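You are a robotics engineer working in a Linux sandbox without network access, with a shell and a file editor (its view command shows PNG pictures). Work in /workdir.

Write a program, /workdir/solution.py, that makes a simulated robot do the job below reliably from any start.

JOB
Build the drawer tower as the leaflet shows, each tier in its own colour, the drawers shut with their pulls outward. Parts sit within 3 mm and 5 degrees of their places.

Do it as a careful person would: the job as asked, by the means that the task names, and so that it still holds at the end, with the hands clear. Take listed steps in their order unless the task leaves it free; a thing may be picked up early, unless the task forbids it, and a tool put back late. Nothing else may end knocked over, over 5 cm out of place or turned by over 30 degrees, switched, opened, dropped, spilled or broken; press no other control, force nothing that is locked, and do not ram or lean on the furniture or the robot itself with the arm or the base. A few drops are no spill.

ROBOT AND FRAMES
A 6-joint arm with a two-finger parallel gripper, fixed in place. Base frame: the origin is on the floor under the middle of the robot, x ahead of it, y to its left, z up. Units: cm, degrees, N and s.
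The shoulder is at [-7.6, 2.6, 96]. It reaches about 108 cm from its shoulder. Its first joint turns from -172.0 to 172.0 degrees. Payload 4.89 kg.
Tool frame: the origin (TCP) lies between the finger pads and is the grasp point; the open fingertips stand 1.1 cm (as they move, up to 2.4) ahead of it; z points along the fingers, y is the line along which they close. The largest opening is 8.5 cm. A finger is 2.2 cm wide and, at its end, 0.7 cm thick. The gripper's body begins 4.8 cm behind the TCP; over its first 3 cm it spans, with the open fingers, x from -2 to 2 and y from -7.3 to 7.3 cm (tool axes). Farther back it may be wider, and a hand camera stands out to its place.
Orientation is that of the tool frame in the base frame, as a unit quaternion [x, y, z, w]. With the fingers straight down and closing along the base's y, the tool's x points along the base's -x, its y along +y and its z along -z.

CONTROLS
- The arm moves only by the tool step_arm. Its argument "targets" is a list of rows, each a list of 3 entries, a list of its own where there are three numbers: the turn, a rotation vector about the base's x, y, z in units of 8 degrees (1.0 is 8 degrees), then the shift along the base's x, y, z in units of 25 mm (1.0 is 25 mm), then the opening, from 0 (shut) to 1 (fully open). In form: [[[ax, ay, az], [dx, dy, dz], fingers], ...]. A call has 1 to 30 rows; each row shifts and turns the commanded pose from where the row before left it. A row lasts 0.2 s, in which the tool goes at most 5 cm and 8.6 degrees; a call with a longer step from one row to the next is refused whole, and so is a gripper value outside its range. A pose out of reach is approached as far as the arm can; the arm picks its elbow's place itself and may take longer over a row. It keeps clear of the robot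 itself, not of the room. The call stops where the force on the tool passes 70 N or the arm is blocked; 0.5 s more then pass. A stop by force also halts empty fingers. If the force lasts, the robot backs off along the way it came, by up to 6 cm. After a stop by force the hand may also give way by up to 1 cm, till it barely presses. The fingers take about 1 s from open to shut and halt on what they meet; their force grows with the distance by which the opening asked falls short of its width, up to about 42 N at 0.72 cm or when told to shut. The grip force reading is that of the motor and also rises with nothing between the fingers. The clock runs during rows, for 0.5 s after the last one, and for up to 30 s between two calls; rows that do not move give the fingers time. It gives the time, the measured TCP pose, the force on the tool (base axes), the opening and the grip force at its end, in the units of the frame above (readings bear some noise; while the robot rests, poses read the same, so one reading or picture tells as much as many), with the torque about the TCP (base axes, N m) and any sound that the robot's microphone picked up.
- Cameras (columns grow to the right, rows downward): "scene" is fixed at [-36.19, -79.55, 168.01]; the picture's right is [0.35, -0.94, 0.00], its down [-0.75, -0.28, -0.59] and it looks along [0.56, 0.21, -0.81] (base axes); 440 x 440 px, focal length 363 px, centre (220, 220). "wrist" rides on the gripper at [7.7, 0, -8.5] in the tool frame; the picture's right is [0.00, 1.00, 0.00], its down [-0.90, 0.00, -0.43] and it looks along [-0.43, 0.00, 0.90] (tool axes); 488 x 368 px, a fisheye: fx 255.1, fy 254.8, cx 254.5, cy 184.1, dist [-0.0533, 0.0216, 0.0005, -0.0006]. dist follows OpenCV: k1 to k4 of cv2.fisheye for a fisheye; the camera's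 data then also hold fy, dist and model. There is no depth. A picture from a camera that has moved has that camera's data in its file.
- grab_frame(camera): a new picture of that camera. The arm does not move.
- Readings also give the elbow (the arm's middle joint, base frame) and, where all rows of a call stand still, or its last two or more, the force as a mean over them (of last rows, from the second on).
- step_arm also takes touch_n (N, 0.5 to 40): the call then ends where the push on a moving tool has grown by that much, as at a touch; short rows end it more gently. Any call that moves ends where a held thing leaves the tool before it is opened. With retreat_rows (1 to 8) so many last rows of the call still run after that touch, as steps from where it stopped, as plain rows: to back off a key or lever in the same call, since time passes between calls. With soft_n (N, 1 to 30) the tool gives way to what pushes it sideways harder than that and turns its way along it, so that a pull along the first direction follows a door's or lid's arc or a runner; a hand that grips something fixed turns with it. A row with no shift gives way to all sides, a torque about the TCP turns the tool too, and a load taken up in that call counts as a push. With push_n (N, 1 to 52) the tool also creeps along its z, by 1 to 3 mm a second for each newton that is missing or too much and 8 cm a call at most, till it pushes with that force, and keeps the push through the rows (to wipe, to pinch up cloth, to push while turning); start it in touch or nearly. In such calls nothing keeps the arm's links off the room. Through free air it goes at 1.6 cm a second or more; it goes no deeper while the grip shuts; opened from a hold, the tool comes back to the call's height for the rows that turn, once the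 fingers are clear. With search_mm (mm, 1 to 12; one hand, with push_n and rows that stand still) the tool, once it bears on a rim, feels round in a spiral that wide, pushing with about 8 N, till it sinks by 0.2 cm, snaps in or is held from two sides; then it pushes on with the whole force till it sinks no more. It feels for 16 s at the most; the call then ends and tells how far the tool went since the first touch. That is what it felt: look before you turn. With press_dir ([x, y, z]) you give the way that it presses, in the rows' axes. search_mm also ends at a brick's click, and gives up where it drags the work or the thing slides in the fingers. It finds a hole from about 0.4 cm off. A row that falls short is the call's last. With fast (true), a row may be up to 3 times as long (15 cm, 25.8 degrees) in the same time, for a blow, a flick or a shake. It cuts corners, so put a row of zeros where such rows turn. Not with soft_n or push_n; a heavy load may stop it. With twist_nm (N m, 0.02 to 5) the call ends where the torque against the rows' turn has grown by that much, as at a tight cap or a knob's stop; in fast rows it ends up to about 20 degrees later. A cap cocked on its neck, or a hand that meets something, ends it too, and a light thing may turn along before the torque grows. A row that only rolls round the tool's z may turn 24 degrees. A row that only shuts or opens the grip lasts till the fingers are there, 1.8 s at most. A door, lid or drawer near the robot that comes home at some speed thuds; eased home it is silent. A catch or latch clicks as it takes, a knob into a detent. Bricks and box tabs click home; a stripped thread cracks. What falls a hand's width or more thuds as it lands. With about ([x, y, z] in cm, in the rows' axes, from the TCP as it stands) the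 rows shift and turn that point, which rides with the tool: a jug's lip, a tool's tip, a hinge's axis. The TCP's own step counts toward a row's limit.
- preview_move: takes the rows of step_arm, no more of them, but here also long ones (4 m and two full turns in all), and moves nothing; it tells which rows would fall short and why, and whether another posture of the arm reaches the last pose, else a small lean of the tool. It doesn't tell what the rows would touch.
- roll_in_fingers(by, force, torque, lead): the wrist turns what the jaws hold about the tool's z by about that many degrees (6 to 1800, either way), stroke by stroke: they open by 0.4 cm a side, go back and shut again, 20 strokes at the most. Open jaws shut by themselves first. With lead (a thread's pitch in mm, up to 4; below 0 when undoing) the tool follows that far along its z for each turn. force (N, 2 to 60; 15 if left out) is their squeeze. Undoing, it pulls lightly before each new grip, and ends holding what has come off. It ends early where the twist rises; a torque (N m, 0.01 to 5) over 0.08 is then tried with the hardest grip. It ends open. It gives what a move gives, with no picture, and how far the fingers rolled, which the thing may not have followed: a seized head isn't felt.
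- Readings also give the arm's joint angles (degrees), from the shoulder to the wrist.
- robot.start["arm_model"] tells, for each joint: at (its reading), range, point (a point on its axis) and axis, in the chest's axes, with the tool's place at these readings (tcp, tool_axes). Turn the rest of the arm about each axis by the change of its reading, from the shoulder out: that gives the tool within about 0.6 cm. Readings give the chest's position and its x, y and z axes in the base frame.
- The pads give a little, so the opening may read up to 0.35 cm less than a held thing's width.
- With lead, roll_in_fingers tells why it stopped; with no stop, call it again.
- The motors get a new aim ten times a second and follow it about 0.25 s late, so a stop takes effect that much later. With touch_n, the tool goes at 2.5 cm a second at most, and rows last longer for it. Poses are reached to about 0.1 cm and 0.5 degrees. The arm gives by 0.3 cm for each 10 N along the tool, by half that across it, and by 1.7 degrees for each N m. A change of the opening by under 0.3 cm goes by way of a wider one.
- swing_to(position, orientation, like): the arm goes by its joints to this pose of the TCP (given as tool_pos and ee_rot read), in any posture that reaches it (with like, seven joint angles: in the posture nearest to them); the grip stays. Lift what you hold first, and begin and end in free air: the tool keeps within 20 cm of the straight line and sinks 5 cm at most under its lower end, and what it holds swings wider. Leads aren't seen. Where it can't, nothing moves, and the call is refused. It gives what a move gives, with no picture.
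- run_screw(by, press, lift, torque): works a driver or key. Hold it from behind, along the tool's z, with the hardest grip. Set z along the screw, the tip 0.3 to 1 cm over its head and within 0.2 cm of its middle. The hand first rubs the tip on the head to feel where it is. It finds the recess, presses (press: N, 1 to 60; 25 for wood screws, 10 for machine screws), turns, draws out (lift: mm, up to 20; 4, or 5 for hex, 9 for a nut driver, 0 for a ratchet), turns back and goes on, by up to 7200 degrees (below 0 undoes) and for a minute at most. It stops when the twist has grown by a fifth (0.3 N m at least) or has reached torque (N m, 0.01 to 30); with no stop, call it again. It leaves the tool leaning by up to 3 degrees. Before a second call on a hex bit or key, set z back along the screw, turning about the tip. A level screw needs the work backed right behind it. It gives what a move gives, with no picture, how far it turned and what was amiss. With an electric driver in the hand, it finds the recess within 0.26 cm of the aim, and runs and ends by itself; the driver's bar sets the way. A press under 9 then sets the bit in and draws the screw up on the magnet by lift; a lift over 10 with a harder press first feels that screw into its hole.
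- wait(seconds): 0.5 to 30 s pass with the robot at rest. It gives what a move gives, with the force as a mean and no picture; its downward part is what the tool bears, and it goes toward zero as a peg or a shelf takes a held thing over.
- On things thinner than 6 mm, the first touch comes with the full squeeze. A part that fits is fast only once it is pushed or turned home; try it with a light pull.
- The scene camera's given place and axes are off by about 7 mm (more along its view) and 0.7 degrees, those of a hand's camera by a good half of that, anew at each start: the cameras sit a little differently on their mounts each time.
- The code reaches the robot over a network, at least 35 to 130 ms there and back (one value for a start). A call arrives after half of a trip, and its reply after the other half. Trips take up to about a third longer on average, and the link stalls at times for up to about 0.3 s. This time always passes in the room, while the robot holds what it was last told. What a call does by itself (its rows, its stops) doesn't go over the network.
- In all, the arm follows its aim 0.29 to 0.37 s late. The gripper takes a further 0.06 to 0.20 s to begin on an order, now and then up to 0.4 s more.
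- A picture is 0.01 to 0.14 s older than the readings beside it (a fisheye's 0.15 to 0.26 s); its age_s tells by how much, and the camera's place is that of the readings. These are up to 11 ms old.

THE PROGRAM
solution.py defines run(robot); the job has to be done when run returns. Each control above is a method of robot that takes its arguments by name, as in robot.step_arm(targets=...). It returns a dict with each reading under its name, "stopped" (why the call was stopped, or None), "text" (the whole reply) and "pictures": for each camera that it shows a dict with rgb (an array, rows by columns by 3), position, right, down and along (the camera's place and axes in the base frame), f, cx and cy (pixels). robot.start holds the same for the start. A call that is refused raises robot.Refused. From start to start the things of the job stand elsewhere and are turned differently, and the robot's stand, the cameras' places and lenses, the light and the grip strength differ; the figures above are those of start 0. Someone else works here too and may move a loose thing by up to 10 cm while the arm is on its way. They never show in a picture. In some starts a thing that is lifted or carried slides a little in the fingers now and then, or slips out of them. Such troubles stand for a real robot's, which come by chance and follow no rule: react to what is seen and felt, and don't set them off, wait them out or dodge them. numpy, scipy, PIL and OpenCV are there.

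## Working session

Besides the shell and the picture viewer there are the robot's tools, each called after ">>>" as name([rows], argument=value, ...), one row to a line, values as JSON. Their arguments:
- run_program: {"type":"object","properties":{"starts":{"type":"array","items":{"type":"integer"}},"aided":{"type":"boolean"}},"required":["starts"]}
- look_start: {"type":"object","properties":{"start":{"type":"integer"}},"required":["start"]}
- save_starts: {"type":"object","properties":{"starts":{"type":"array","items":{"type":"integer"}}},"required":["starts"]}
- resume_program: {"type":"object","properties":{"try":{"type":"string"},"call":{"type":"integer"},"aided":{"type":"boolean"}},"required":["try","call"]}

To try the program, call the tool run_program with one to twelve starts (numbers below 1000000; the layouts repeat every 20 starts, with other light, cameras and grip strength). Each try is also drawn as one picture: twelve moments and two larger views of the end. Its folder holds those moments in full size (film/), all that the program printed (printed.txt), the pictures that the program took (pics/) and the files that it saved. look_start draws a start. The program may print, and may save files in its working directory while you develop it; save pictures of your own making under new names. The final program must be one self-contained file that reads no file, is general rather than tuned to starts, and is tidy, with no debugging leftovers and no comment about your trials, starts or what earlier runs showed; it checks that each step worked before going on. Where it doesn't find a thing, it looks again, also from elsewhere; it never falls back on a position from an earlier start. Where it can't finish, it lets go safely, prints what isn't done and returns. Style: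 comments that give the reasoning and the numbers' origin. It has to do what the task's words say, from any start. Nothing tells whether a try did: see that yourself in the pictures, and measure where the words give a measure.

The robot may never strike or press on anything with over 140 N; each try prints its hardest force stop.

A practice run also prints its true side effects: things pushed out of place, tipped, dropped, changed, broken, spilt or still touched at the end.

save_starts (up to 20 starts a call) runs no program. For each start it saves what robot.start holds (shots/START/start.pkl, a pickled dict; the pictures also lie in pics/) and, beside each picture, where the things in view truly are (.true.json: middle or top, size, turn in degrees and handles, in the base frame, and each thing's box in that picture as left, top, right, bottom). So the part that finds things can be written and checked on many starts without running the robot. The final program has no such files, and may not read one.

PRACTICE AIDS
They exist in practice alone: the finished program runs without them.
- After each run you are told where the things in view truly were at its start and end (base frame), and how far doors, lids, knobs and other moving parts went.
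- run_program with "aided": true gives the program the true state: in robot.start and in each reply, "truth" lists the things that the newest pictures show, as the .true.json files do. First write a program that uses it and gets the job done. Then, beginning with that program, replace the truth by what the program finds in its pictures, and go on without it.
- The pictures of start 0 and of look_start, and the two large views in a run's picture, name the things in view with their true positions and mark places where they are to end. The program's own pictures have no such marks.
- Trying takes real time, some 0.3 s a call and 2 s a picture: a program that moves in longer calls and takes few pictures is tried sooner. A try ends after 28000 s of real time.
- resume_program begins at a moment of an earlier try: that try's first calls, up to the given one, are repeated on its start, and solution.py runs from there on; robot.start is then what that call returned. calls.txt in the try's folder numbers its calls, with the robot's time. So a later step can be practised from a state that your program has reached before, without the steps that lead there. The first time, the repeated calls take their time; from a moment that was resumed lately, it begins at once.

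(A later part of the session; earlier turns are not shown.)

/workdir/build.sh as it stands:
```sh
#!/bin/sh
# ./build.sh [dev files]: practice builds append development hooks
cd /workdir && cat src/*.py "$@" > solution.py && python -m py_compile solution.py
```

```bash
cd /workdir && cat src/80_builder.py src/90_run.py
```

```text
# ---------------------------------------------------------------------------
# Handling the parts.
# ---------------------------------------------------------------------------

class Builder(Planner):
    def pick(self, part, grip):
        arm = self.arm
        # A part that has been found at the same place again and again is there, even if it shows poorly from close by.
        expected, enough = part.pose, max(0.42, BORNE_OUT - 0.06 * len(self.failed))
        self.failed.append(grip)
        arm.set_fingers(max(grip.open, PEEP))
        self.go(self.hover_over(part, grip))
        seen = self.refit(part, [self.look()], enough)
        if not seen and not part.upright:       # it may lie in another way than it seemed to, so it has to be found anew
            self.loose.remove(part)
        if not seen or abs(between(expected, part.pose)[5]) > 10:
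            raise Trouble(f"the {part} does not stand as it was last seen")
        self.reach_for(part, grip)
        self.close_on(part, grip)
        self.loose.remove(part)
        self.vacated.append(part.at(part.pose))
        try:
            if not self.edgewise:
                self.measure_held(resting=True, enough=enough - 0.12)
        except Trouble:     # it was moved after the last look, so it is let go where it stands
            self.loose.append(self.release())
            self.rise_from(part)
            raise
        self.failed.clear()
        arm.line(shift(z=LIFT[part.kind]) @ arm.aim, stride=1.0, rest=2)
        log("  lifted", arm.gap, arm.force, arm.reply["time"])
        self.measure_held()

    def reach_for(self, part, grip):
        """From over the part, feel down until it is between the fingers."""
        arm, above, way = self.arm, self.hover_over(part, grip, 1.0), self.way_out(part, grip)
        arm.set_fingers(grip.open)
        arm.line(above, rest=1)
        arm.settle(above, within=0.07)
        if not arm.line(shift(*way * between(arm.pose, part.pose @ grip.taking)[2]) @ arm.aim, stride=0.5, rest=1, touch_n=5):
            arm.line(shift(*way * 5) @ arm.aim)
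            raise Trouble(f"the fingers met something on their way down to the {part}")

    def close_on(self, part, grip, tipped=True):
        """The fingers centre the part and square it to themselves; in their own plane it stays as it was."""
        arm = self.arm
        off = untwist(inverse(arm.pose) @ part.pose @ (grip.taking if tipped else grip.tool))
        arm.set_fingers(0)
        arm.follow([], 2)
        log("  gripped", arm.gap, arm.reply["finger_force"], arm.force, off)
        if abs(arm.gap - grip.width) > min(0.4, grip.width / 2):
            arm.set_fingers(grip.open)
            raise Trouble(f"the fingers did not close on the {part}")
        self.in_hand = self.as_taken = twist(off * (1, 0, 1, 0, 1, 0)) @ inverse(grip.tool)
        self.held, self.grip, arm.holding = part, grip, grip.width

    def release(self):
        arm, part = self.arm, self.held
        part.pose = arm.pose @ self.in_hand
        self.held = None
        arm.set_fingers(self.grip.let_go)
        arm.follow([], 1)
        return part

    def rise_from(self, part):
        """Up out of the part, to where it can be seen between the fingers."""
        arm = self.arm
        rise = between(arm.pose, self.hover_over(part, self.grip))[2] + 1
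        arm.line(shift(*self.way_out(part, self.grip) * min(rise, HEADROOM)) @ arm.aim, stride=1.0)
        arm.set_fingers(WIDEST if self.paths.room(arm.pose, WIDEST, self.things()) > 0.8 else arm.opening)
        arm.follow([], 1)
        return self.look()

    def lower(self, depth, force):
        """Down by up to this much. True if the push has grown by `force` before that."""
        return not self.arm.line(shift(z=-depth) @ self.arm.aim, stride=0.2 if depth < 2.5 else 0.35, touch_n=force)

    def set_down(self, goal):
        """Put the held part on the table or a tray, by feel."""
        self.go(shift(z=3) @ goal @ inverse(self.in_hand))
        with contextlib.suppress(Trouble):      # however it has slid, it can be put down
            self.measure_held()
        self.arm.line(shift(z=TRAY + 0.7) @ goal @ inverse(self.in_hand), stride=0.5, touch_n=4)
        self.lower(TRAY + 1.5, 2.5)
        part = self.release()
        part.pose = levelled(part.at(nudged(goal, between(goal, part.pose) * (1, 1, 1, 0, 0, 1))))
        self.loose.append(part)
        if not self.refit(part, [self.rise_from(part)]):
            raise Trouble(f"the {part} does not stand where it was put")

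    # --- From above ---

    def vantages(self, over, parts):
        """A held plate hides what is under it. These poses beside `over` leave most of the parts in view."""
        points = np.vstack([carry(part.pose, part.shape.points[::3]) for part in parts])

        def worth(tool):
            seen = self.held_view.imagined_from(tool).visible(points, [self.held.at(tool @ self.in_hand)])
            return seen.mean() - length(between(over, tool)) / 100
        return sorted((shift(x, y, 1) @ over for x, y in itertools.product(range(-12, 13, 3), repeat=2)), key=worth)[:-12:-1]

    def goal_in(self, place):
        """Where the held part is to go, as its newest picture shows the tower."""
        goal = self.datum(self.held.kind, place, [self.held_view]) @ place
        if self.held.kind in ("side", "deck", "top"):   # else they end at the back of their play, which adds up over six joints
            goal = shift(*-0.05 * self.tower[:3, 1]) @ goal
        return goal

    def sight(self, place):
        """Bring the held part near its place and measure both in one picture, so that the camera's errors cancel."""
        kind = self.held.kind
        # A side would come within 1 mm of the back wall, so it keeps outboard while it is below its top.
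        outboard = shift(0.6 * np.sign(place[0, 3]) if kind == "side" else 0)
        over = shift(z=LEAD_IN[kind] + 1.5) @ self.datum(kind, place) @ outboard @ place @ inverse(self.in_hand)
        hovers = self.vantages(over, self.tier_at(place)[1:]) if kind in ("deck", "top") else []
        self.go(next((hover for hover in hovers if self.way_to(hover)), over))
        self.measure_held()
        goal = self.goal_in(place)
        if hovers:
            self.arm.line(shift(z=LEAD_IN[kind] + 3) @ goal @ inverse(self.in_hand), stride=2.0, rest=2)
            self.measure_held()
        return goal

    def square_up(self, goal):
        """Stand a side that has slid on its tabs, just beside their slots, and grip it anew."""
        arm, part, beside = self.arm, self.held, goal @ shift(0, 0.7, LEAD_IN["side"])
        arm.line(shift(z=0.7) @ beside @ inverse(self.in_hand), stride=0.3, rest=1, touch_n=3)
        if self.lower(1.8, 2.5):
            standing = untwist(inverse(beside) @ arm.pose @ self.in_hand)
            log("  stood", standing)
            part.pose = beside @ shift(y=standing[1])
            arm.set_fingers(self.grip.width + 0.5)      # so little that it cannot fall over
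            arm.line(part.pose @ self.grip.tool, stride=0.3, rest=2, touch_n=4)
            self.close_on(part, self.grip, tipped=False)
        arm.line(shift(z=0.6) @ arm.aim, stride=0.5, rest=2)
        self.measure_held()
        if self.slid:       # a slide that is only imagined would make it seem home when it stands on its tabs
            self.in_hand = self.as_taken

    def back_off(self, ready):
        """Up from what the held part has met, to see whether that has moved it in the fingers."""
        self.arm.line(shift(z=max(0, between(self.arm.pose, ready)[2]) + 0.7) @ self.arm.aim, stride=0.5, rest=2)
        self.measure_held()

    def feel_in(self, goal):
        """Lower the held part to this pose. If it meets something on the way, raise it again and say False."""
        arm, depth, home = self.arm, LEAD_IN[self.held.kind], goal @ inverse(self.in_hand)
        target = ready = shift(z=depth + 0.3) @ home
        for _ in range(3 * arm.line(ready, stride=0.5, rest=1, touch_n=4)):
            arm.settle(target)
            self.lower(between(home, arm.pose)[2] + 0.8, 4)
            log("  seat", untwist(inverse(goal) @ arm.pose @ self.in_hand), arm.gap)
            if between(home, arm.pose)[2] < min(depth / 2, 1.2):
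                return True
            # The joints lag unevenly as they start, so it may have strayed. It now barely presses and can be slid over.
            target = shift(z=between(ready, arm.pose)[2] + 0.03) @ ready
            if length(between(arm.pose, target)[:2]) < 0.06:
                break
        self.back_off(ready)
        return False

    def ease_in(self, goal):
        """The same for the wide drawer, which has only 1 mm to spare on each side.

        It dips its left edge between the sides and moves over to the left one, which leaves room for the right
        edge. It comes down 7 mm ahead of the back wall, and is slid back just above the floor.
        """
        arm = self.arm
        way = [goal @ shift(x, y, z) @ turn(y=roll) @ inverse(self.in_hand) for x, y, z, roll in (
            (0.13, -0.7, WALL + 0.7, -3), (0.13, -0.7, WALL, -3), (-0.17, -0.7, WALL, -3), (-0.17, -0.7, WALL - 0.7, 0),
            (0, -0.7, WALL - 1.2, 0), (0, -0.7, 0.6, 0), (0, 0, 0.6, 0))]
        for pose in way:
            if not arm.line(pose, stride=0.3, rest=1, touch_n=3):
                log("  seat", untwist(inverse(goal) @ arm.pose @ self.in_hand), arm.gap)
                self.back_off(way[0])
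                return False
            arm.settle(pose, 0.07, 0.1)
            log("  eased", untwist(inverse(goal) @ arm.pose @ self.in_hand), arm.force)
        self.lower(1.2, 3)
        log("  seat", untwist(inverse(goal) @ arm.pose @ self.in_hand), arm.gap)
        return True

    def insert(self, approach, relocate):
        """Put the held part into the pose that `approach` brings it over, and let go. The tabs' chamfers
        catch an error of 1.5 mm, so where it does not go in, places that far around are tried."""
        kind = self.held.kind
        for radius, angles in ((0.15, (90, 270, 0, 180)), (0.2, (45, 225, 135, 315)), (0.32, range(0, 360, 45))):
            goal, view = approach(), self.held_view
            for count, aside in enumerate([(0, 0), (0, 0), *(radius * turn(z=angle)[:2, 0] for angle in angles)]):
                if kind == "side" and (count == 2 or self.slid):
                    self.square_up(goal)
                if kind == "side" and self.held_view is not view:   # the tries may have pushed the light tower aside
                    goal = relocate()
                if (self.ease_in if kind == "wide drawer" else self.feel_in)(goal @ shift(*aside)):
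                    part = self.release()
                    part.pose = goal
                    return part
        raise Trouble(f"the {self.held} does not go in")

    def seat(self, place):
        part = self.insert(lambda: self.sight(place), lambda: self.goal_in(place))
        part.place = place
        self.built.append(part)
        view = self.rise_from(part)
        if part.kind == "divider":      # seen edge-on, it would look the same if it stood up at one end
            self.arm.line(shift(*-2 * place[0, 3] * self.tower[:3, 0]) @ self.arm.aim, rest=2)
            view = self.look()
        self.check_built(part, [view])

    def lay_down(self, goal):
        def approach():
            self.go(shift(z=LEAD_IN[self.held.kind] + 1.5) @ goal @ inverse(self.in_hand))
            self.measure_held()
            return goal

        if not in_rack(self.held.at(goal)):
            return self.set_down(goal)
        self.loose.append(self.insert(approach, lambda: goal))
        self.rise_from(self.loose[-1])

    # --- From the front ---

    def thread(self, goal, outward, out):
        """Push the held drawer on till it stands `out` or catches on the tower's front; returns how far it stands out.

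        Its back passes the sides' front edges at 9.45 cm and the start of the deck's middle rib at 8.9 cm.
        Between these it is eased outward, away from the rib, as it can no longer catch on the side.
        """
        arm, way = self.arm, goal[:3, 1]

        def push(by, stride):
            arm.line(shift(*way * by) @ arm.aim, stride, rest=1, touch_n=2.5)
            log("  slid", untwist(inverse(goal) @ arm.pose @ self.in_hand), arm.force, bool(arm.stopped))
            return -untwist(inverse(goal) @ arm.pose @ self.in_hand)[1]

        left = push(1.1, 0.15)
        for _ in range(4):
            if 8.55 < left < 9.35:
                arm.line(shift(*outward * 0.11 - way * max(0, 9.2 - left)) @ arm.aim, stride=0.15, rest=1)
                left = push(max(left, 9.2) - 8.3, 0.15)
        for _ in range(3):
            if BALANCED < left < 8.55:
                left = push(left - out, 0.4)
        return left

    def slide_in(self, place):
        """Put the held drawer most of the way into its opening, let go, and push it shut."""
        arm = self.arm
        goal = self.tower @ place
        out = self.left_out(self.grip, goal, self.things()) or 3.8
        way, outward = goal[:3, 1], goal[:3, 0] * np.sign(place[0, 3])
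        farther, before = (goal @ shift(0, -distance, 0.25) @ inverse(self.in_hand) for distance in (13, 11))
        self.go(farther if self.way_to(farther) else before)
        # It has about 1 mm to spare on each side, and 2 mm above and below when it is 0.24 cm up.
        for inward, up in ((0.05, 0.27), (0.17, 0.38), (0.05, 0.45), (0.1, 0.12), (-0.08, 0.3), (0.28, 0.3), (0.1, 0.6)):
            self.measure_held()
            ready = shift(*outward * -inward) @ goal @ shift(0, -10.3, up) @ inverse(self.in_hand)
            arm.line(ready, stride=0.5, rest=1)
            arm.settle(ready, upright=0.06)
            left = self.thread(goal, outward, out)
            if left < BALANCED:
                break
            arm.line(shift(*way * (left - 11)) @ arm.aim, stride=0.5, rest=2)
        else:
            raise Trouble(f"the {self.held} catches on the tower")
        arm.line(shift(z=-0.15) @ arm.aim)
        part = self.release()
        part.pose, part.place = goal @ shift(y=-left), place
        self.built.append(part)
        arm.line(shift(*way * -4.5) @ arm.aim, stride=1.0)
        self.shut(part)
        self.check_built(part, self.face_tower(place[2, 3] + 2))

    def shut(self, drawer):
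        """Push on the drawer's pull with the shut fingers until it is home."""
        arm, goal, way = self.arm, self.tower @ drawer.place, self.tower[:3, 1]
        out = -untwist(inverse(goal) @ drawer.pose)[1]
        # The front edge of the fingertips passes 0.4 cm under the pull, which ends 5.97 cm from the middle.
        home = goal @ shift(0, -5.97 + 0.1, 1.88) @ pointing(90, 20) @ shift(1.1, 0, -tip_ahead(0))
        before = shift(*way * -(out + 1.2)) @ home
        if length(between(arm.pose, before)[:3]) > 7:
            farther = shift(*way * -3) @ before     # out of reach before a tower that stands near the robot
< truncated lines 283-306 >
..., 0.3, 0.1, 1, 1, 2), (0.3, 0.6, 0, 0, 0, 1.5))
        trial = max(placed, astray, key=lambda trial: support([trial], views, others) + 0.08 * (trial is placed))
        error, score = untwist(inverse(goal) @ trial.pose), support([trial], views, others)
        log("  check", views[0].id, part, round(score, 2), error, "" if trial is placed else "ASTRAY %.2f" % support([placed], views, others))
        if score > 0.45 and "drawer" in part.kind:
            part.pose = goal @ twist(error * (1, 1, 0, 0, 0, 1))
        return error if score > 0.45 else None

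    def check_built(self, part, views):
        """A part that none of three looks shows in its place counts as loose again."""
        # Drawers may still stand out. A divider's ends show poorly, but the drawer's walls hold them.
        limits = (0.3, 5 if "drawer" in part.kind else 1 if part.kind == "divider" else 0.3, 0.3, 4, 4, 4)
        for aside in (None, 25, -25):
            if aside:
                views = self.face_tower(part.place[2, 3] + 2, aside) + views[-1:] * (aside > 0)
            error = self.measure_error(part, views)
            if error is not None and (np.abs(error) < limits).all():
                return
        self.built.remove(part)
        if error is not None:
            part.pose = self.datum(part.kind, part.place) @ part.place @ twist(error)
            self.loose.append(part)
        raise Trouble(f"the {part} is not in its place")

    def leans(self, side, views):
        """Has this built side tipped outward? The back wall keeps it from tipping inward."""
        sign, others = np.sign(side.place[0, 3]), self.things(side)
        hinge = self.tower @ shift(*side.place[:3, 3]) @ shift(sign * side.shape.high[0])
        scores = []
        for lean, span in ((0, 0), (13, 3), (19, 3)):
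            trial = side.at(hinge @ turn(y=sign * lean) @ inverse(hinge) @ side.pose)
            fit([trial], views, others, hinge, (0.06, 0.1, 0.05, 1e-3, 0.5 + span, 0.4), (0, 0, 0, 0, span, 0), (3, 2, 2))
            scores.append(support([trial], views, others))
        log("  side", views[0].id, side, np.round(scores, 2), "LEANS" * bool(max(scores) > scores[0] + 0.15))
        return max(scores) > scores[0] + 0.15

    def straighten(self, side):
        """Push the side's upper edge with the shut fingers till it is 1 mm from upright; it leans out by 1.5 cm at most."""
        arm, sign = self.arm, np.sign(side.place[0, 3])
        spot = self.tower @ shift(*side.place[:3, 3]) @ shift(sign * (side.shape.high[0] + 0.1 + 1.1), 0, 3.8 + tip_ahead(0))
        outward, up = shift(*sign * 1.9 * self.tower[:3, 0]), np.array([0, 0, 4])
        homes = [spot @ pointing(heading) for heading in (0, 180)]
        home = next((home for home in homes if self.free_line(outward @ home, up, 0, self.things())), None)
        if home is None:
            raise Trouble(f"the {side} leans and cannot be reached")
        arm.set_fingers(0)
        self.go(shift(*up) @ outward @ home)
        if arm.line(outward @ home, stride=0.5, touch_n=4):
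            arm.line(home, stride=0.2, rest=1, touch_n=3)
        log("  straightened", arm.stopped, arm.force, between(home, arm.pose))
        arm.line(shift(*up) @ outward @ home, stride=1.0)

    def check_sides(self, place):
        """Before a plate is fetched for this place: a side that was tipped by over 10 degrees stays so, and would miss its slots."""
        below = place @ shift(z=-WALL)
        for last in (False, False, True):
            views = self.face_tower(below[2, 3] + 2)
            self.datum("side", below, views)
            tipped = [side for side in self.tier_at(below) if side.kind == "side" and self.leans(side, views)]
            if not tipped:
                return
            if last:
                raise Trouble(f"the {tipped[0]} does not stand upright")
            for side in tipped:
                self.straighten(side)

    def inspect(self):
        """Work on the tower may have jarred a drawer, so see that all are shut."""
        for tier in range(3):
            drawers = [part for part in self.built if "drawer" in part.kind and abs(part.place[2, 3] - floor_of(tier)) < 1]
            for attempt in range(4):
                views = self.face_tower(floor_of(tier) + 2, (0, 25, -25, 0)[attempt])
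                errors = [self.measure_error(part, views) for part in drawers]
                # Drawers are pushed to 1 mm, and within 3 mm they count as shut.
                ajar = [part for part, error in zip(drawers, errors) if error is None or error[1] < -0.2]
                if not ajar:
                    break
                for part in ajar:
                    self.shut(part)
            else:
                raise Trouble(f"the {ajar[0]} is not seen to be shut")

    def true_up(self):
        """Pushing the drawers in takes up the play of the six joints, all backward, by up to 3 mm in all.
        So the fingers close on the top's rim where it ought to be, which draws it over the base again."""
        arm = self.arm
        base, top = (next(part for part in self.built if part.kind == kind) for kind in ("base", "top"))
        for last in (False, False, True):
            views = self.face_tower(floor_of(1) + 2)
            self.datum("deck", shift(z=floor_of(1)), views)
            seen = [part.at(part.pose) for part in (base, top)]
            for trial, part in zip(seen, (base, top)):
                fit([trial], views, self.things(part), trial.pose, (0.3, 0.3, 1e-3, 1e-3, 1e-3, 1), (0.35, 0.35, 0, 0, 0, 0), (3, 2, 2))
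            lean = (inverse(seen[0].pose) @ seen[1].pose)[1, 3]
            log("  lean", views[0].id, untwist(inverse(seen[0].pose) @ seen[1].pose))
            grip = next((grip for grip in grips_for("top") if abs(grip.tool[1, 1]) > 0.9 and self.can_take(top, grip, self.things(top))), None)
            final = last or grip is None
            if abs(lean) < (0.25 if final else 0.12):
                return
            if final:
                raise Trouble("the tower's top does not stand right over its base")
            self.go(self.hover_over(top, grip))
            self.datum("cup", top.place @ shift(z=PLATE), [self.look()])
            self.reach_for(top.at(top.pose @ shift(y=-np.clip(lean, -0.25, 0.25))), grip)
            arm.set_fingers(0)
            arm.follow([], 2)
            log("  trued", arm.gap, arm.force)
            arm.set_fingers(grip.open)
            arm.follow([], 1)
            arm.line(shift(z=5) @ arm.aim, stride=1.0)

    # --- The steps ---

    def site_base(self, base):
        for site in self.tower_sites(base):
            plan = self.plan([base], site, self.can_lower)
            if plan:
                self.pick(*plan[:2])
                self.set_down(site)
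                self.loose.remove(base)
                base.place = STEPS[0][2]
                self.built.append(base)
                return
        drawers = sorted((part for part in self.loose if part.kind == "small drawer"),
                         key=lambda part: length(part.middle[:2] - self.workplace))
        if not any(self.restage([drawer]) for drawer in drawers):
            raise Trouble("there is no free place for the base")

    def restage(self, parts, goal=None):
        """Stand one of the parts in the open: out of the way, or turned so that one grip serves from there
        to the goal. False if there is no way to."""
        for spot in self.resting_places(parts[0]):
            if goal is None or self.plan([parts[0].at(spot)], goal, self.can_build, but=parts[:1]):
                plan = self.plan(parts, spot, self.can_lower)
                if plan:
                    self.pick(*plan[:2])
                    self.lay_down(plan[2])
                    return True
        return False

    def drag(self, side):
        """Draw a side that lies flat into the open. False if there is no need or no way to."""
        arm, plan = self.arm, self.plan_drag(side)
        log("drag", side, side.middle, plan and between(side.pose, plan[1][-1]))
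        if plan is None:
            return False
        press, way = plan
        arm.set_fingers(press.width)
        self.go(shift(z=2) @ side.pose @ press.tool)
        if self.lower(3, 3):
            log("  pressed", between(side.pose @ press.tool, arm.pose), arm.force)
            height = shift(z=between(side.pose @ press.tool, arm.pose)[2])
            poses = [height @ blend(a, b, third / 3) @ press.tool for a, b in zip(way, way[1:]) for third in (1, 2, 3)]
            arm.follow(poses, push_n=5, press_dir=[0, 0, -1])       # the pads hold better than the table does
            log("  dragged", between(way[-1] @ press.tool, arm.pose), arm.force, arm.stopped)
            side.pose, arm.aim = levelled(side.at(way[-1]), 0), arm.pose
        arm.line(shift(z=3) @ arm.aim, stride=1.0)
        self.look_around(side.middle)
        return True

    def add(self, kind, colour, place):
        parts = [part for part in self.loose if (part.kind, part.colour) == (kind, colour)]
        if not parts:
            raise Trouble(f"no {colour} {kind} was found")
        if kind == "base":
            return self.site_base(parts[0])
        goal = self.datum(kind, place) @ place
        lying = [part for part in parts if not part.upright and not part.on_end]    # these are stood up first
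        if any(kind == "side" and self.drag(part) or self.restage([part], goal) or self.restage([part]) for part in lying):
            return
        if kind in PLATES:
            self.check_sides(place)
        if kind == "small drawer":      # with the drawer right before it, the hand hides the tower
            self.datum(kind, place, self.face_tower(place[2, 3] + 2))
        plan = self.plan([part for part in parts if part not in lying], goal, self.can_build)
        # A grip that has failed twice is only tried again if there is no other way.
        if (plan is None or self.failed.count(plan[1]) >= 2) and self.restage(parts, goal):
            return
        if plan is None:        # it may have been mistaken, so it has to be found anew
            self.loose.remove(parts[0])
            self.look_around(parts[0].middle)
            raise Trouble(f"the {parts[0]} cannot be reached")
        part, grip, way = plan
        log("plan", part, round(grip.cost, 1), self.kinematics.joints(part.pose @ grip.taking), self.kinematics.joints(way @ grip.tool))
        self.pick(part, grip)
        (self.slide_in if kind == "small drawer" else self.seat)(place @ inverse(goal) @ way)

    # --- When something has gone wrong ---

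    def put_aside(self):
        """Put the held part back into its rack, or down in the open, so that it can be taken anew."""
        for spot in self.resting_places(self.held):
            if in_rack(self.held.at(spot)) or all(length(between(spot, tried)[:2]) > 6 for tried in self.barred):
                way = self.way_round(self.held, self.grip, spot, self.can_lower, self.things())
                if way is not None:
                    self.barred.append(spot)
                    self.lay_down(way)
                    return self.barred.clear()
        raise Trouble(f"there is nowhere to put the {self.held}")

    def recover(self):
        """Empty the hand and find out anew how things stand."""
        arm, spot = self.arm, self.arm.pose[:3, 3]
        if self.held and not arm.holding:
            self.held = None
            arm.set_fingers(self.grip.let_go)
        if self.paths.room(arm.pose, arm.gap, self.things(), self.load(), arm.joints) < 1:
            with contextlib.suppress(Trouble):      # as far as the arm reaches
                arm.line(shift(z=4) @ arm.pose, stride=0.5, touch_n=8)
        if self.held:
            self.put_aside()
        if len(self.built) > 1:
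            place = STEPS[min(len(self.built), len(STEPS) - 1)][2]
            views = self.face_tower(place[2, 3], 25) + self.face_tower(place[2, 3], -25)
            self.measure_built(self.tier_at(place), self.built, views)
        if len(self.built) == 1:    # someone may have moved the bare base
            base = self.built[0]
            if not self.refit(base, self.look_at(base.middle, 26, [0, 30, -30])):
                self.vacated.append(self.built.pop())
                self.look_around(base.middle)
        self.look_around(spot)
        self.search()

    def persist(self, action, mend=lambda: None):
        """Carry out the action; after trouble, mend things and try again."""
        for attempt in range(TRIES):
            try:
                if attempt:
                    mend()
                return action()
            except (Trouble, self.robot.Refused) as trouble:
                print(f"Trouble: {trouble}.")
                log("TROUBLE", trouble, "call", self.robot.n, self.arm.reply["time"])
                note(self, "t%02d%d.st" % (len(self.built), attempt))
        raise Trouble(f"{TRIES} tries in a row failed")

    def build(self):
        if not self.surveyed:
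            self.persist(self.take_stock)
        for _ in range(3 * len(STEPS)):     # a part may have to be stood aside first
            if len(self.built) == len(STEPS):
                note(self, "s18.st")
                try:
                    return self.persist(self.inspect)
                finally:
                    self.persist(self.true_up)
            log("STEP", len(self.built), STEPS[len(self.built)][:2], self.arm.reply["time"], "call", self.robot.n)
            note(self, "s%02d.st" % len(self.built))
            self.persist(lambda: self.add(*STEPS[len(self.built)]), self.recover)
        raise Trouble("the work does not get on")

    def withdraw(self):
        """Lay down what is still held, in the open if the arm gets there, and take the hand away."""
        arm = self.arm
        if arm.holding:
            with contextlib.suppress(Trouble, StopIteration):
                aside = next(self.resting_places(self.held)) - arm.pose @ self.in_hand
                self.go(shift(*aside[:2, 3], 3) @ arm.pose)
        if arm.holding:
            self.lower(arm.pose[2, 3] - TABLE, 3)
            self.release()
            arm.line(shift(z=8) @ arm.aim, stride=1.0)
        self.held = None
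        if self.leaflet:
            self.go(shift(*self.kinematics.spot(48, self.ahead, 108)) @ pointing(self.ahead))


TRIES = 7


def run(robot):
    builder = Builder(robot)
    try:
        builder.build()
        print("The tower is built and its drawers are shut.")
    except Exception as trouble:    # whatever has gone wrong, the hand must still let go safely
        undone = [f"{colour} {kind}" for kind, colour, _ in STEPS[len(builder.built):]]
        print(f"Stopped: {trouble}. Not done: {', '.join(undone) or 'the last check of drawers and top'}.")
    try:
        builder.withdraw()
    except (Trouble, robot.Refused) as trouble:
        print(f"The hand could not be taken away: {trouble}.")
```

```bash
cd /workdir && ./build.sh dev/hook.py && sed -n 280,308p src/80_builder.py && cat src/70_surveyor.py
```

```text
        before = shift(*way * -(out + 1.2)) @ home
        if length(between(arm.pose, before)[:3]) > 7:
            farther = shift(*way * -3) @ before     # out of reach before a tower that stands near the robot
            self.go(farther if self.way_to(farther) else before)
        arm.set_fingers(0)
        arm.line(before, stride=1.5, rest=1)
        arm.line(shift(*way * -0.6) @ home, stride=0.4, rest=1, touch_n=3)
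        for _ in range(3):
            arm.line(shift(*way * (between(arm.pose, home)[:3] @ way)) @ arm.aim, stride=0.1, rest=1, touch_n=2)
            short = between(arm.pose, home)[:3] @ way
            log("  pushed", (arm.stopped or "")[:30], round(short, 2), arm.force)
            if short < 0.08:
                break
        drawer.pose = goal @ shift(y=-max(0, short))
        arm.line(shift(*way * -3) @ arm.aim, stride=1.0)

    # --- Checking ---

    def measure_error(self, part, views):
        """How far a built part is off its place (shift and turn), or None if it is not seen there.

        Edges of like colour are faint and easily mistaken, so its own place counts unless another is clearly better.
        """
        goal, others = self.datum(part.kind, part.place, views) @ part.place, self.things(part)
        placed, astray = part.at(goal), part.at(part.pose)
        fit([placed], views, others, goal, (0.1, 0.15, 0.05, 0.2, 0.2, 0.6), reaches=(3, 2, 2))
        fit([astray], views, others, part.pose, (0.3, 0.3, 0.1, 1, 1, 2), (0.3, 0.6, 0, 0, 0, 1.5))
        trial = max(placed, astray, key=lambda trial: support([trial], views, others) + 0.08 * (trial is placed))
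        error, score = untwist(inverse(goal) @ trial.pose), support([trial], views, others)
# ---------------------------------------------------------------------------
# Getting about and keeping track of the parts.
# ---------------------------------------------------------------------------

class Surveyor:
    def __init__(self, robot):
        self.robot, self.arm = robot, Arm(robot)
        self.kinematics, self.paths = self.arm.kinematics, Paths(self.arm.kinematics)
        self.leaflet, self.loose, self.built = None, [], []
        self.held = self.grip = self.held_view = None
        self.in_hand = self.as_taken = None     # the held part's pose in the tool frame, now and at first
        self.usual = 1.0        # how well its edges showed when it was taken
        self.slid = False       # the held part has moved in the fingers
        self.vacated = []       # where parts stood before
        self.failed = []        # the grips that have come to nothing in the present step
        self.barred = []        # where the held part could not be put down
        self.survey, self.surveyed, self.sweeps = [], [], 0

    def things(self, *but):
        return [part for part in [self.leaflet, *self.loose, *self.built] if part is not None and part not in but]

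    @property
    def tower(self):
        return self.built[0].pose @ shift(z=-FEET)

    @property
    def ahead(self):
        """The bearing of the leaflet; the kit is laid out to both sides of it."""
        return self.kinematics.polar(self.leaflet.middle)[1]

    def load(self):
        return None if self.held is None else carry_balls(self.in_hand, self.held.shape.balls)

    def way_to(self, goal):
        return self.paths.route(self.arm.pose, self.arm.joints, goal, self.arm.gap, self.things(), self.load())

    def go(self, goal, legs=None):
        arm = self.arm
        legs = legs or self.way_to(goal)
        if legs is None:
            raise Trouble("there is no clear way for the arm")
        if length(between(arm.aim, arm.pose)[:3]) > 0.6:
            arm.aim = arm.pose
        # Down among the parts, one may stand where it is not known, so the last stretch is felt for.
        guarded = len(legs) > 1 and self.paths.lowest(goal, arm.gap, self.load()) < self.paths.CRUISE
        arm.along(legs[:-1] if guarded else legs, rest=0 if guarded else 2)
        if guarded and not arm.line(goal, 0.5, rest=1, touch_n=8):
            arm.line(legs[-2][-1], stride=1.0)
            raise Trouble("the hand met something on its way")

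    def look(self):
        if self.held is not None:
            self.held.pose = self.arm.pose @ self.in_hand
        return self.arm.look()

    def look_at(self, spot, distance, turns, lean=0):
        """A picture of the spot, from the first of these headings (from straight out) that can be had."""
        bearing = self.kinematics.polar(spot)[1]
        for more, heading in itertools.product((0, 15, -15, 30, -30, 45), turns):
            # The picture is clear of the fingers round a ray that is 11 degrees off the tool's z.
            camera = shift(*spot) @ pointing(bearing + heading, lean + more) @ turn(y=-11) @ shift(z=-distance)
            goal = camera @ turn(y=11) @ shift(-7.7, 0, 8.5)
            if self.paths.room(goal, self.arm.gap if self.held else WIDEST, self.things(), self.load()) > 1.5:
                legs = self.way_to(goal)
                if legs:
                    self.go(goal, legs)
                    if not self.held and self.arm.opening < WIDEST:
                        self.arm.set_fingers(WIDEST)
                    return [self.look()]
        return []

    def face_tower(self, height, aside=0):
        """A picture of the tower's front at this height."""
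        spot = carry(self.tower, [0, -3, height])
        heading = wrap(yaw_of(self.tower) + 90 - self.kinematics.polar(spot)[1])
        # Between the robot and a near tower there may only be room to look from the side.
        views = (self.look_at(spot, 26, (heading + aside) * np.array([1, 0.5, 0]), 30)
                 or self.look_at(spot, 30, heading + np.array([25, -25, 50, -50]) * (np.sign(aside) or 1), 30))
        if not views:
            raise Trouble("the tower's front cannot be looked at")
        return views

    # --- Finding ---

    def sweep(self):
        """Pictures along two arcs round the hub, each time from other places."""
        views, stagger = [], (0, 7, -5)[self.sweeps % 3]
        self.sweeps += 1
        for radius, height, lean, bearings in ((52, 103, 0, (30, 8, -14, -36)), (74, 97, 12, (-36, -14, 8, 30))):
            for bearing in np.add(bearings, self.ahead + stagger):
                # The first joint may not get that far, and the tower may stand in the way.
                for up, less in itertools.product((0, 6), (0, 4, 8, 12)):
                    goal = shift(*self.kinematics.spot(radius, bearing + less, height + up)) @ pointing(bearing, lean)
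                    legs = self.way_to(goal) if self.paths.room(goal, WIDEST, self.things(), self.load()) > 2 else None
                    if legs:
                        self.go(goal, legs)
                        views.append(self.look())
                        break
        if len(views) < 3:
            raise Trouble("the table cannot be looked over")
        return views

    def chart(self, views, spots, margin, cell):
        """The leaflet and the tower have the kit's colours too, so they are left out."""
        return Chart(views, spots, margin, cell, [self.leaflet, *(part for part in self.built if part.kind in PLATES)])

    def whole_chart(self, views, cell):
        return self.chart(views, [self.kinematics.spot(r, self.ahead + b, 0) for r in (35, 110) for b in range(-55, 50, 5)], 2, cell)

    def missing(self, kind, colour, count):
        return count - sum((part.kind, part.colour) == (kind, colour) for part in [*self.things(), self.held] if part)

    def lacking(self):
        return [(kind, colour) for kind, colour, count in KIT if self.missing(kind, colour, count)]

    def rack_slots(self, kind):
        """The slots in which such parts stand or stood, and the next ones."""
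        known = [part.pose for part in self.loose + self.vacated if part.kind == kind and in_rack(part)]
        slots = []
        for step, pose in itertools.product((0, 1, -1, 2, -2), known):
            slot = pose @ shift(step * RACKED[kind])
            if all(length((slot - other)[:3, 3]) > 1.5 for other in slots):
                slots.append(slot)
        return slots

    def find_missing(self, chart, kit=KIT):
        for kind, colour, count in kit:
            while self.missing(kind, colour, count):
                # Racked parts hide each other and look like a tray's rim, so the first one found gives the rack.
                slots = kind in RACKED and self.rack_slots(kind)
                fallen = bool(self.surveyed)    # once the work has begun, a missing part may have been dropped
                choices = [slots or likely_places(kind, colour, chart, UPRIGHT),
                           *(likely_places(kind, colour, chart, attitude) for attitude in TUMBLED.get(kind, []) * fallen)]
                found = confirm(kind, colour, 1 if kind in RACKED else self.missing(kind, colour, count),
                                choices, chart.views, self.things(), fallen)
                self.loose += found
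                if not found or kind not in RACKED:
                    break

    def calibrate_camera(self, views):
        """Seeing the same parts from all sides shows how the camera really sits on the hand."""
        target = min(self.loose, key=lambda part: abs(self.kinematics.polar(part.middle)[0] - 60))
        close = [view for distance, heading, lean in ((22, 0, 15), (27, -110, 0), (20, -60, -10), (20, 60, -10), (27, 110, 0))
                 for view in self.look_at(target.middle, distance, [heading, 0.7 * heading], lean)]
        for _ in range(3):
            for view in close:
                align(view, self.loose)
            calibrate(self.loose, views + close, (4, 3, 2), 2)
        # The camera's height shows least well. But each part lies on the table or a tray, which ties it down.
        rises = np.linspace(-0.5, 0.5, 101)
        heights = np.array([underside(part) - TABLE for part in self.loose]) + rises[:, None]
        misfit = np.minimum(np.abs(heights), np.abs(heights - TRAY)).clip(0, 0.15).sum(1)
        rise = rises[(misfit + 0.2 * np.abs(rises)).argmin()]
        self.arm.mount[:3, 3] += rise * views[0].given[2, :3]
        for part in self.loose:
            part.pose = settled(part, nearest_views(part, views + close, 5), self.things(part)).pose
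        calibrate(self.loose, views + close, (4, 3, 2, 2), 1e-3)
        # With the camera well placed, these views score 0.8 and more.
        if len(close) < 3 or min(support(self.loose, [view], []) for view in close) < 0.7:
            raise Trouble("the hand camera's pictures do not agree with each other")
        self.arm.agree_with_camera(views + close)
        log("mount", untwist(self.arm.mount), rise, self.arm.offset)
        return close

    def review(self, views):
        """Forget the loose parts that these fresh views should show but do not; returns them."""
        gone = []
        for part in self.loose:
            showing = [view for view in views if shown(part, view, self.things(part)) > 0.6
                       and length(part.middle - view.camera[:3, 3]) < 40]
            if showing and not self.refit(part, nearest_views(part, showing, 2)):
                gone.append(part)
        self.loose = [part for part in self.loose if part not in gone]
        self.vacated += gone
        return gone

    def look_around(self, spot):
        """Take stock anew near this spot; a part may have been moved by up to 10 cm."""
        spot = np.r_[spot[:2], TABLE + 2]
        views = [view for turns in ([-50, -25], [0], [50, 25]) for view in self.look_at(spot, 31, turns)]
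        self.review(views)
        self.find_missing(self.chart(views, spot, 22, 0.3))
        log("around", spot, len(views), "lacking", self.lacking())
        return views

    def search(self):
        """Look for the missing parts: along the racks from near by, then over the whole table."""
        for kind in RACKED:
            slots = self.rack_slots(kind)
            if slots and any(lacked == kind for lacked, _ in self.lacking()):
                self.look_around(max((slot[:3, 3] for slot in slots[:6]), key=self.kinematics.polar))
        if self.lacking():
            views = self.sweep()
            self.review(views)
            self.find_missing(self.whole_chart(views, 0.35))
        log("search: lacking", self.lacking())

    def find_leaflet(self):
        """If the arm hides the leaflet from the scene camera, it turns aside."""
        hub, begin = shift(*self.kinematics.hub), self.arm.pose
        for angle in (0, 30, -15):
            if angle:
                self.arm.line(hub @ turn(z=angle) @ inverse(hub) @ begin, rest=2)
            self.leaflet = find_leaflet([self.arm.overview()], self.kinematics.hub)
            if self.leaflet:
                return
        raise Trouble("the leaflet was not found")

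    def measure_leaflet(self, views):
        """The scene camera places it to about 3 cm. That is too coarse, as a part may be put right beside it."""
        sheet = Part("sheet", "white", self.leaflet.pose)
        foot = shift(*sheet.pose[:3, 3]) @ turn(z=yaw_of(sheet.pose))
        fit([sheet], views, self.loose, foot, (3, 3, 1e-3, 1e-3, 1e-3, 4), (4, 4, 0, 0, 0, 4))
        log("leaflet", round(support([sheet], views, self.loose), 2), untwist(inverse(foot) @ sheet.pose @ turn(x=30)))
        if support([sheet], views, self.loose) > 0.75:
            self.leaflet = Part("leaflet", "white", sheet.pose)

    def take_stock(self):
        if self.leaflet is None:
            self.find_leaflet()
        if not self.sweeps:
            self.arm.unfold(self.ahead + 20)
        views, self.loose = self.sweep(), []
        for _ in range(2):      # the first parts found already show most of the camera's error
            if set(self.lacking()) & {entry[:2] for entry in KIT[:5]}:
                self.find_missing(self.whole_chart(views, 0.5), KIT[:5])
                calibrate(self.loose, views, (6, 5, 4, 3, 2), 2)
        if len(self.loose) < 3:
            raise Trouble("too few of the large parts were found to check the camera by")
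        close = self.calibrate_camera(views)
        self.measure_leaflet(views + close)
        for part in self.review(close):
            close += self.look_around(part.middle)
        self.survey = views + close
        self.find_missing(self.whole_chart(self.survey, 0.35))
        self.search()
        if self.lacking() and self.sweeps < 4:      # one part may have been taken for another, so begin anew once
            raise Trouble("no {1} {0} was found".format(*self.lacking()[0]))
        self.surveyed = [part.at(part.pose) for part in self.things()]

    # --- Measuring ---

    def refit(self, part, views, enough=BORNE_OUT):
        """Measure a resting part anew. False if it is no longer there."""
        others = self.things(part)
        trial = settled(part, views, others)
        if part.on_end:     # it is mostly seen edge-on, so its place was known best when it was put down
            trial = max(part, trial, key=lambda one: support([one], views, others) + 0.15 * (one is part))
            trial = part.at(trial.pose)
        trial.facing = part.facing
        face_about(trial, views, others)
        score = judge(trial, views, others)
        log("  refit", views[-1].id, part, round(score, 2), round(trial.facing, 1), between(part.pose, trial.pose))
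        if score > enough:
            part.pose, part.facing = trial.pose, trial.facing
        return score > enough

    @property
    def edgewise(self):
        """The camera looks along a side or divider that is held by its faces."""
        return self.held.kind in RACKED and self.grip.width < 1

    def measure_held(self, resting=False, enough=0.3):
        """Take a picture and see how the part lies in the fingers; returns the picture."""
        view, part, tool, others = self.look(), self.held, self.arm.pose, self.things()
        pads = tool @ shift(z=tip_ahead(self.grip.width) - 1)
        if self.edgewise:
            part.pose = tool @ self.as_taken
            self.slid = track_edgewise(part, view, grip_frame(part, pads))
        elif resting:       # not lifted yet, so it is still level
            fit([part], [view], others, grip_frame(part, pads), (0.15, 0.1, 0.05, 0.3, 0.15, 0.5), (0.3, 0.15, 0, 0, 0, 0), (3, 2, 2))
            log("  taken", view.id, part, round(support([part], [view], others), 2), untwist(inverse(self.in_hand) @ inverse(tool) @ part.pose))
        else:
            track_held(part, view, others, grip_frame(part, pads), self.usual)
        score = support([part], [view], others)
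        if score < enough:
            raise Trouble(f"the {part} is not seen in the fingers")
        self.in_hand, self.held_view, self.usual = inverse(tool) @ part.pose, view, score if resting else self.usual
        return view

    def measure_built(self, parts, riders, views):
        """Fit built parts as one; the riders, which include them, are moved along."""
        held = [self.held] if self.held else []
        move(riders, np.eye(4), untwist(nudge_of(riders, views, self.things(*riders) + held)))
        others = self.things(*parts) + held
        trials = steady_fit(parts, views, others)
        score = support(trials, views, others)
        log("  track", views[0].id, parts[0], round(score, 2), untwist(inverse(parts[0].pose) @ trials[0].pose)[[0, 1, 5]])
        if score < 0.45:
            raise Trouble(f"the {parts[0]} is not seen where it was built")
        move(riders, np.eye(4), untwist(trials[0].pose @ inverse(parts[0].pose)))

    def tier_at(self, place):
        """The plates and sides round this place. Only they count, as each joint has a little play."""
        floor = self.tower[2, 3] + FEET + (place[2, 3] - 0.5) // TIER * TIER
        return [part for part in self.built
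                if part.kind in (*PLATES, "side") and -0.3 < part.pose[2, 3] - floor < TIER + 0.3]

    def datum(self, kind, place, views=None):
        """The tower's frame as the parts show it on which this one is seated."""
        if views:
            self.measure_built(self.tier_at(place), self.built, views)
        if kind != "divider":
            return self.tower
        inside = [part for part in self.built if part.kind in ("wide drawer", "divider")]
        if views:
            self.measure_built(inside, inside, views)
        return inside[0].pose @ inverse(WIDE_PLACE)
```

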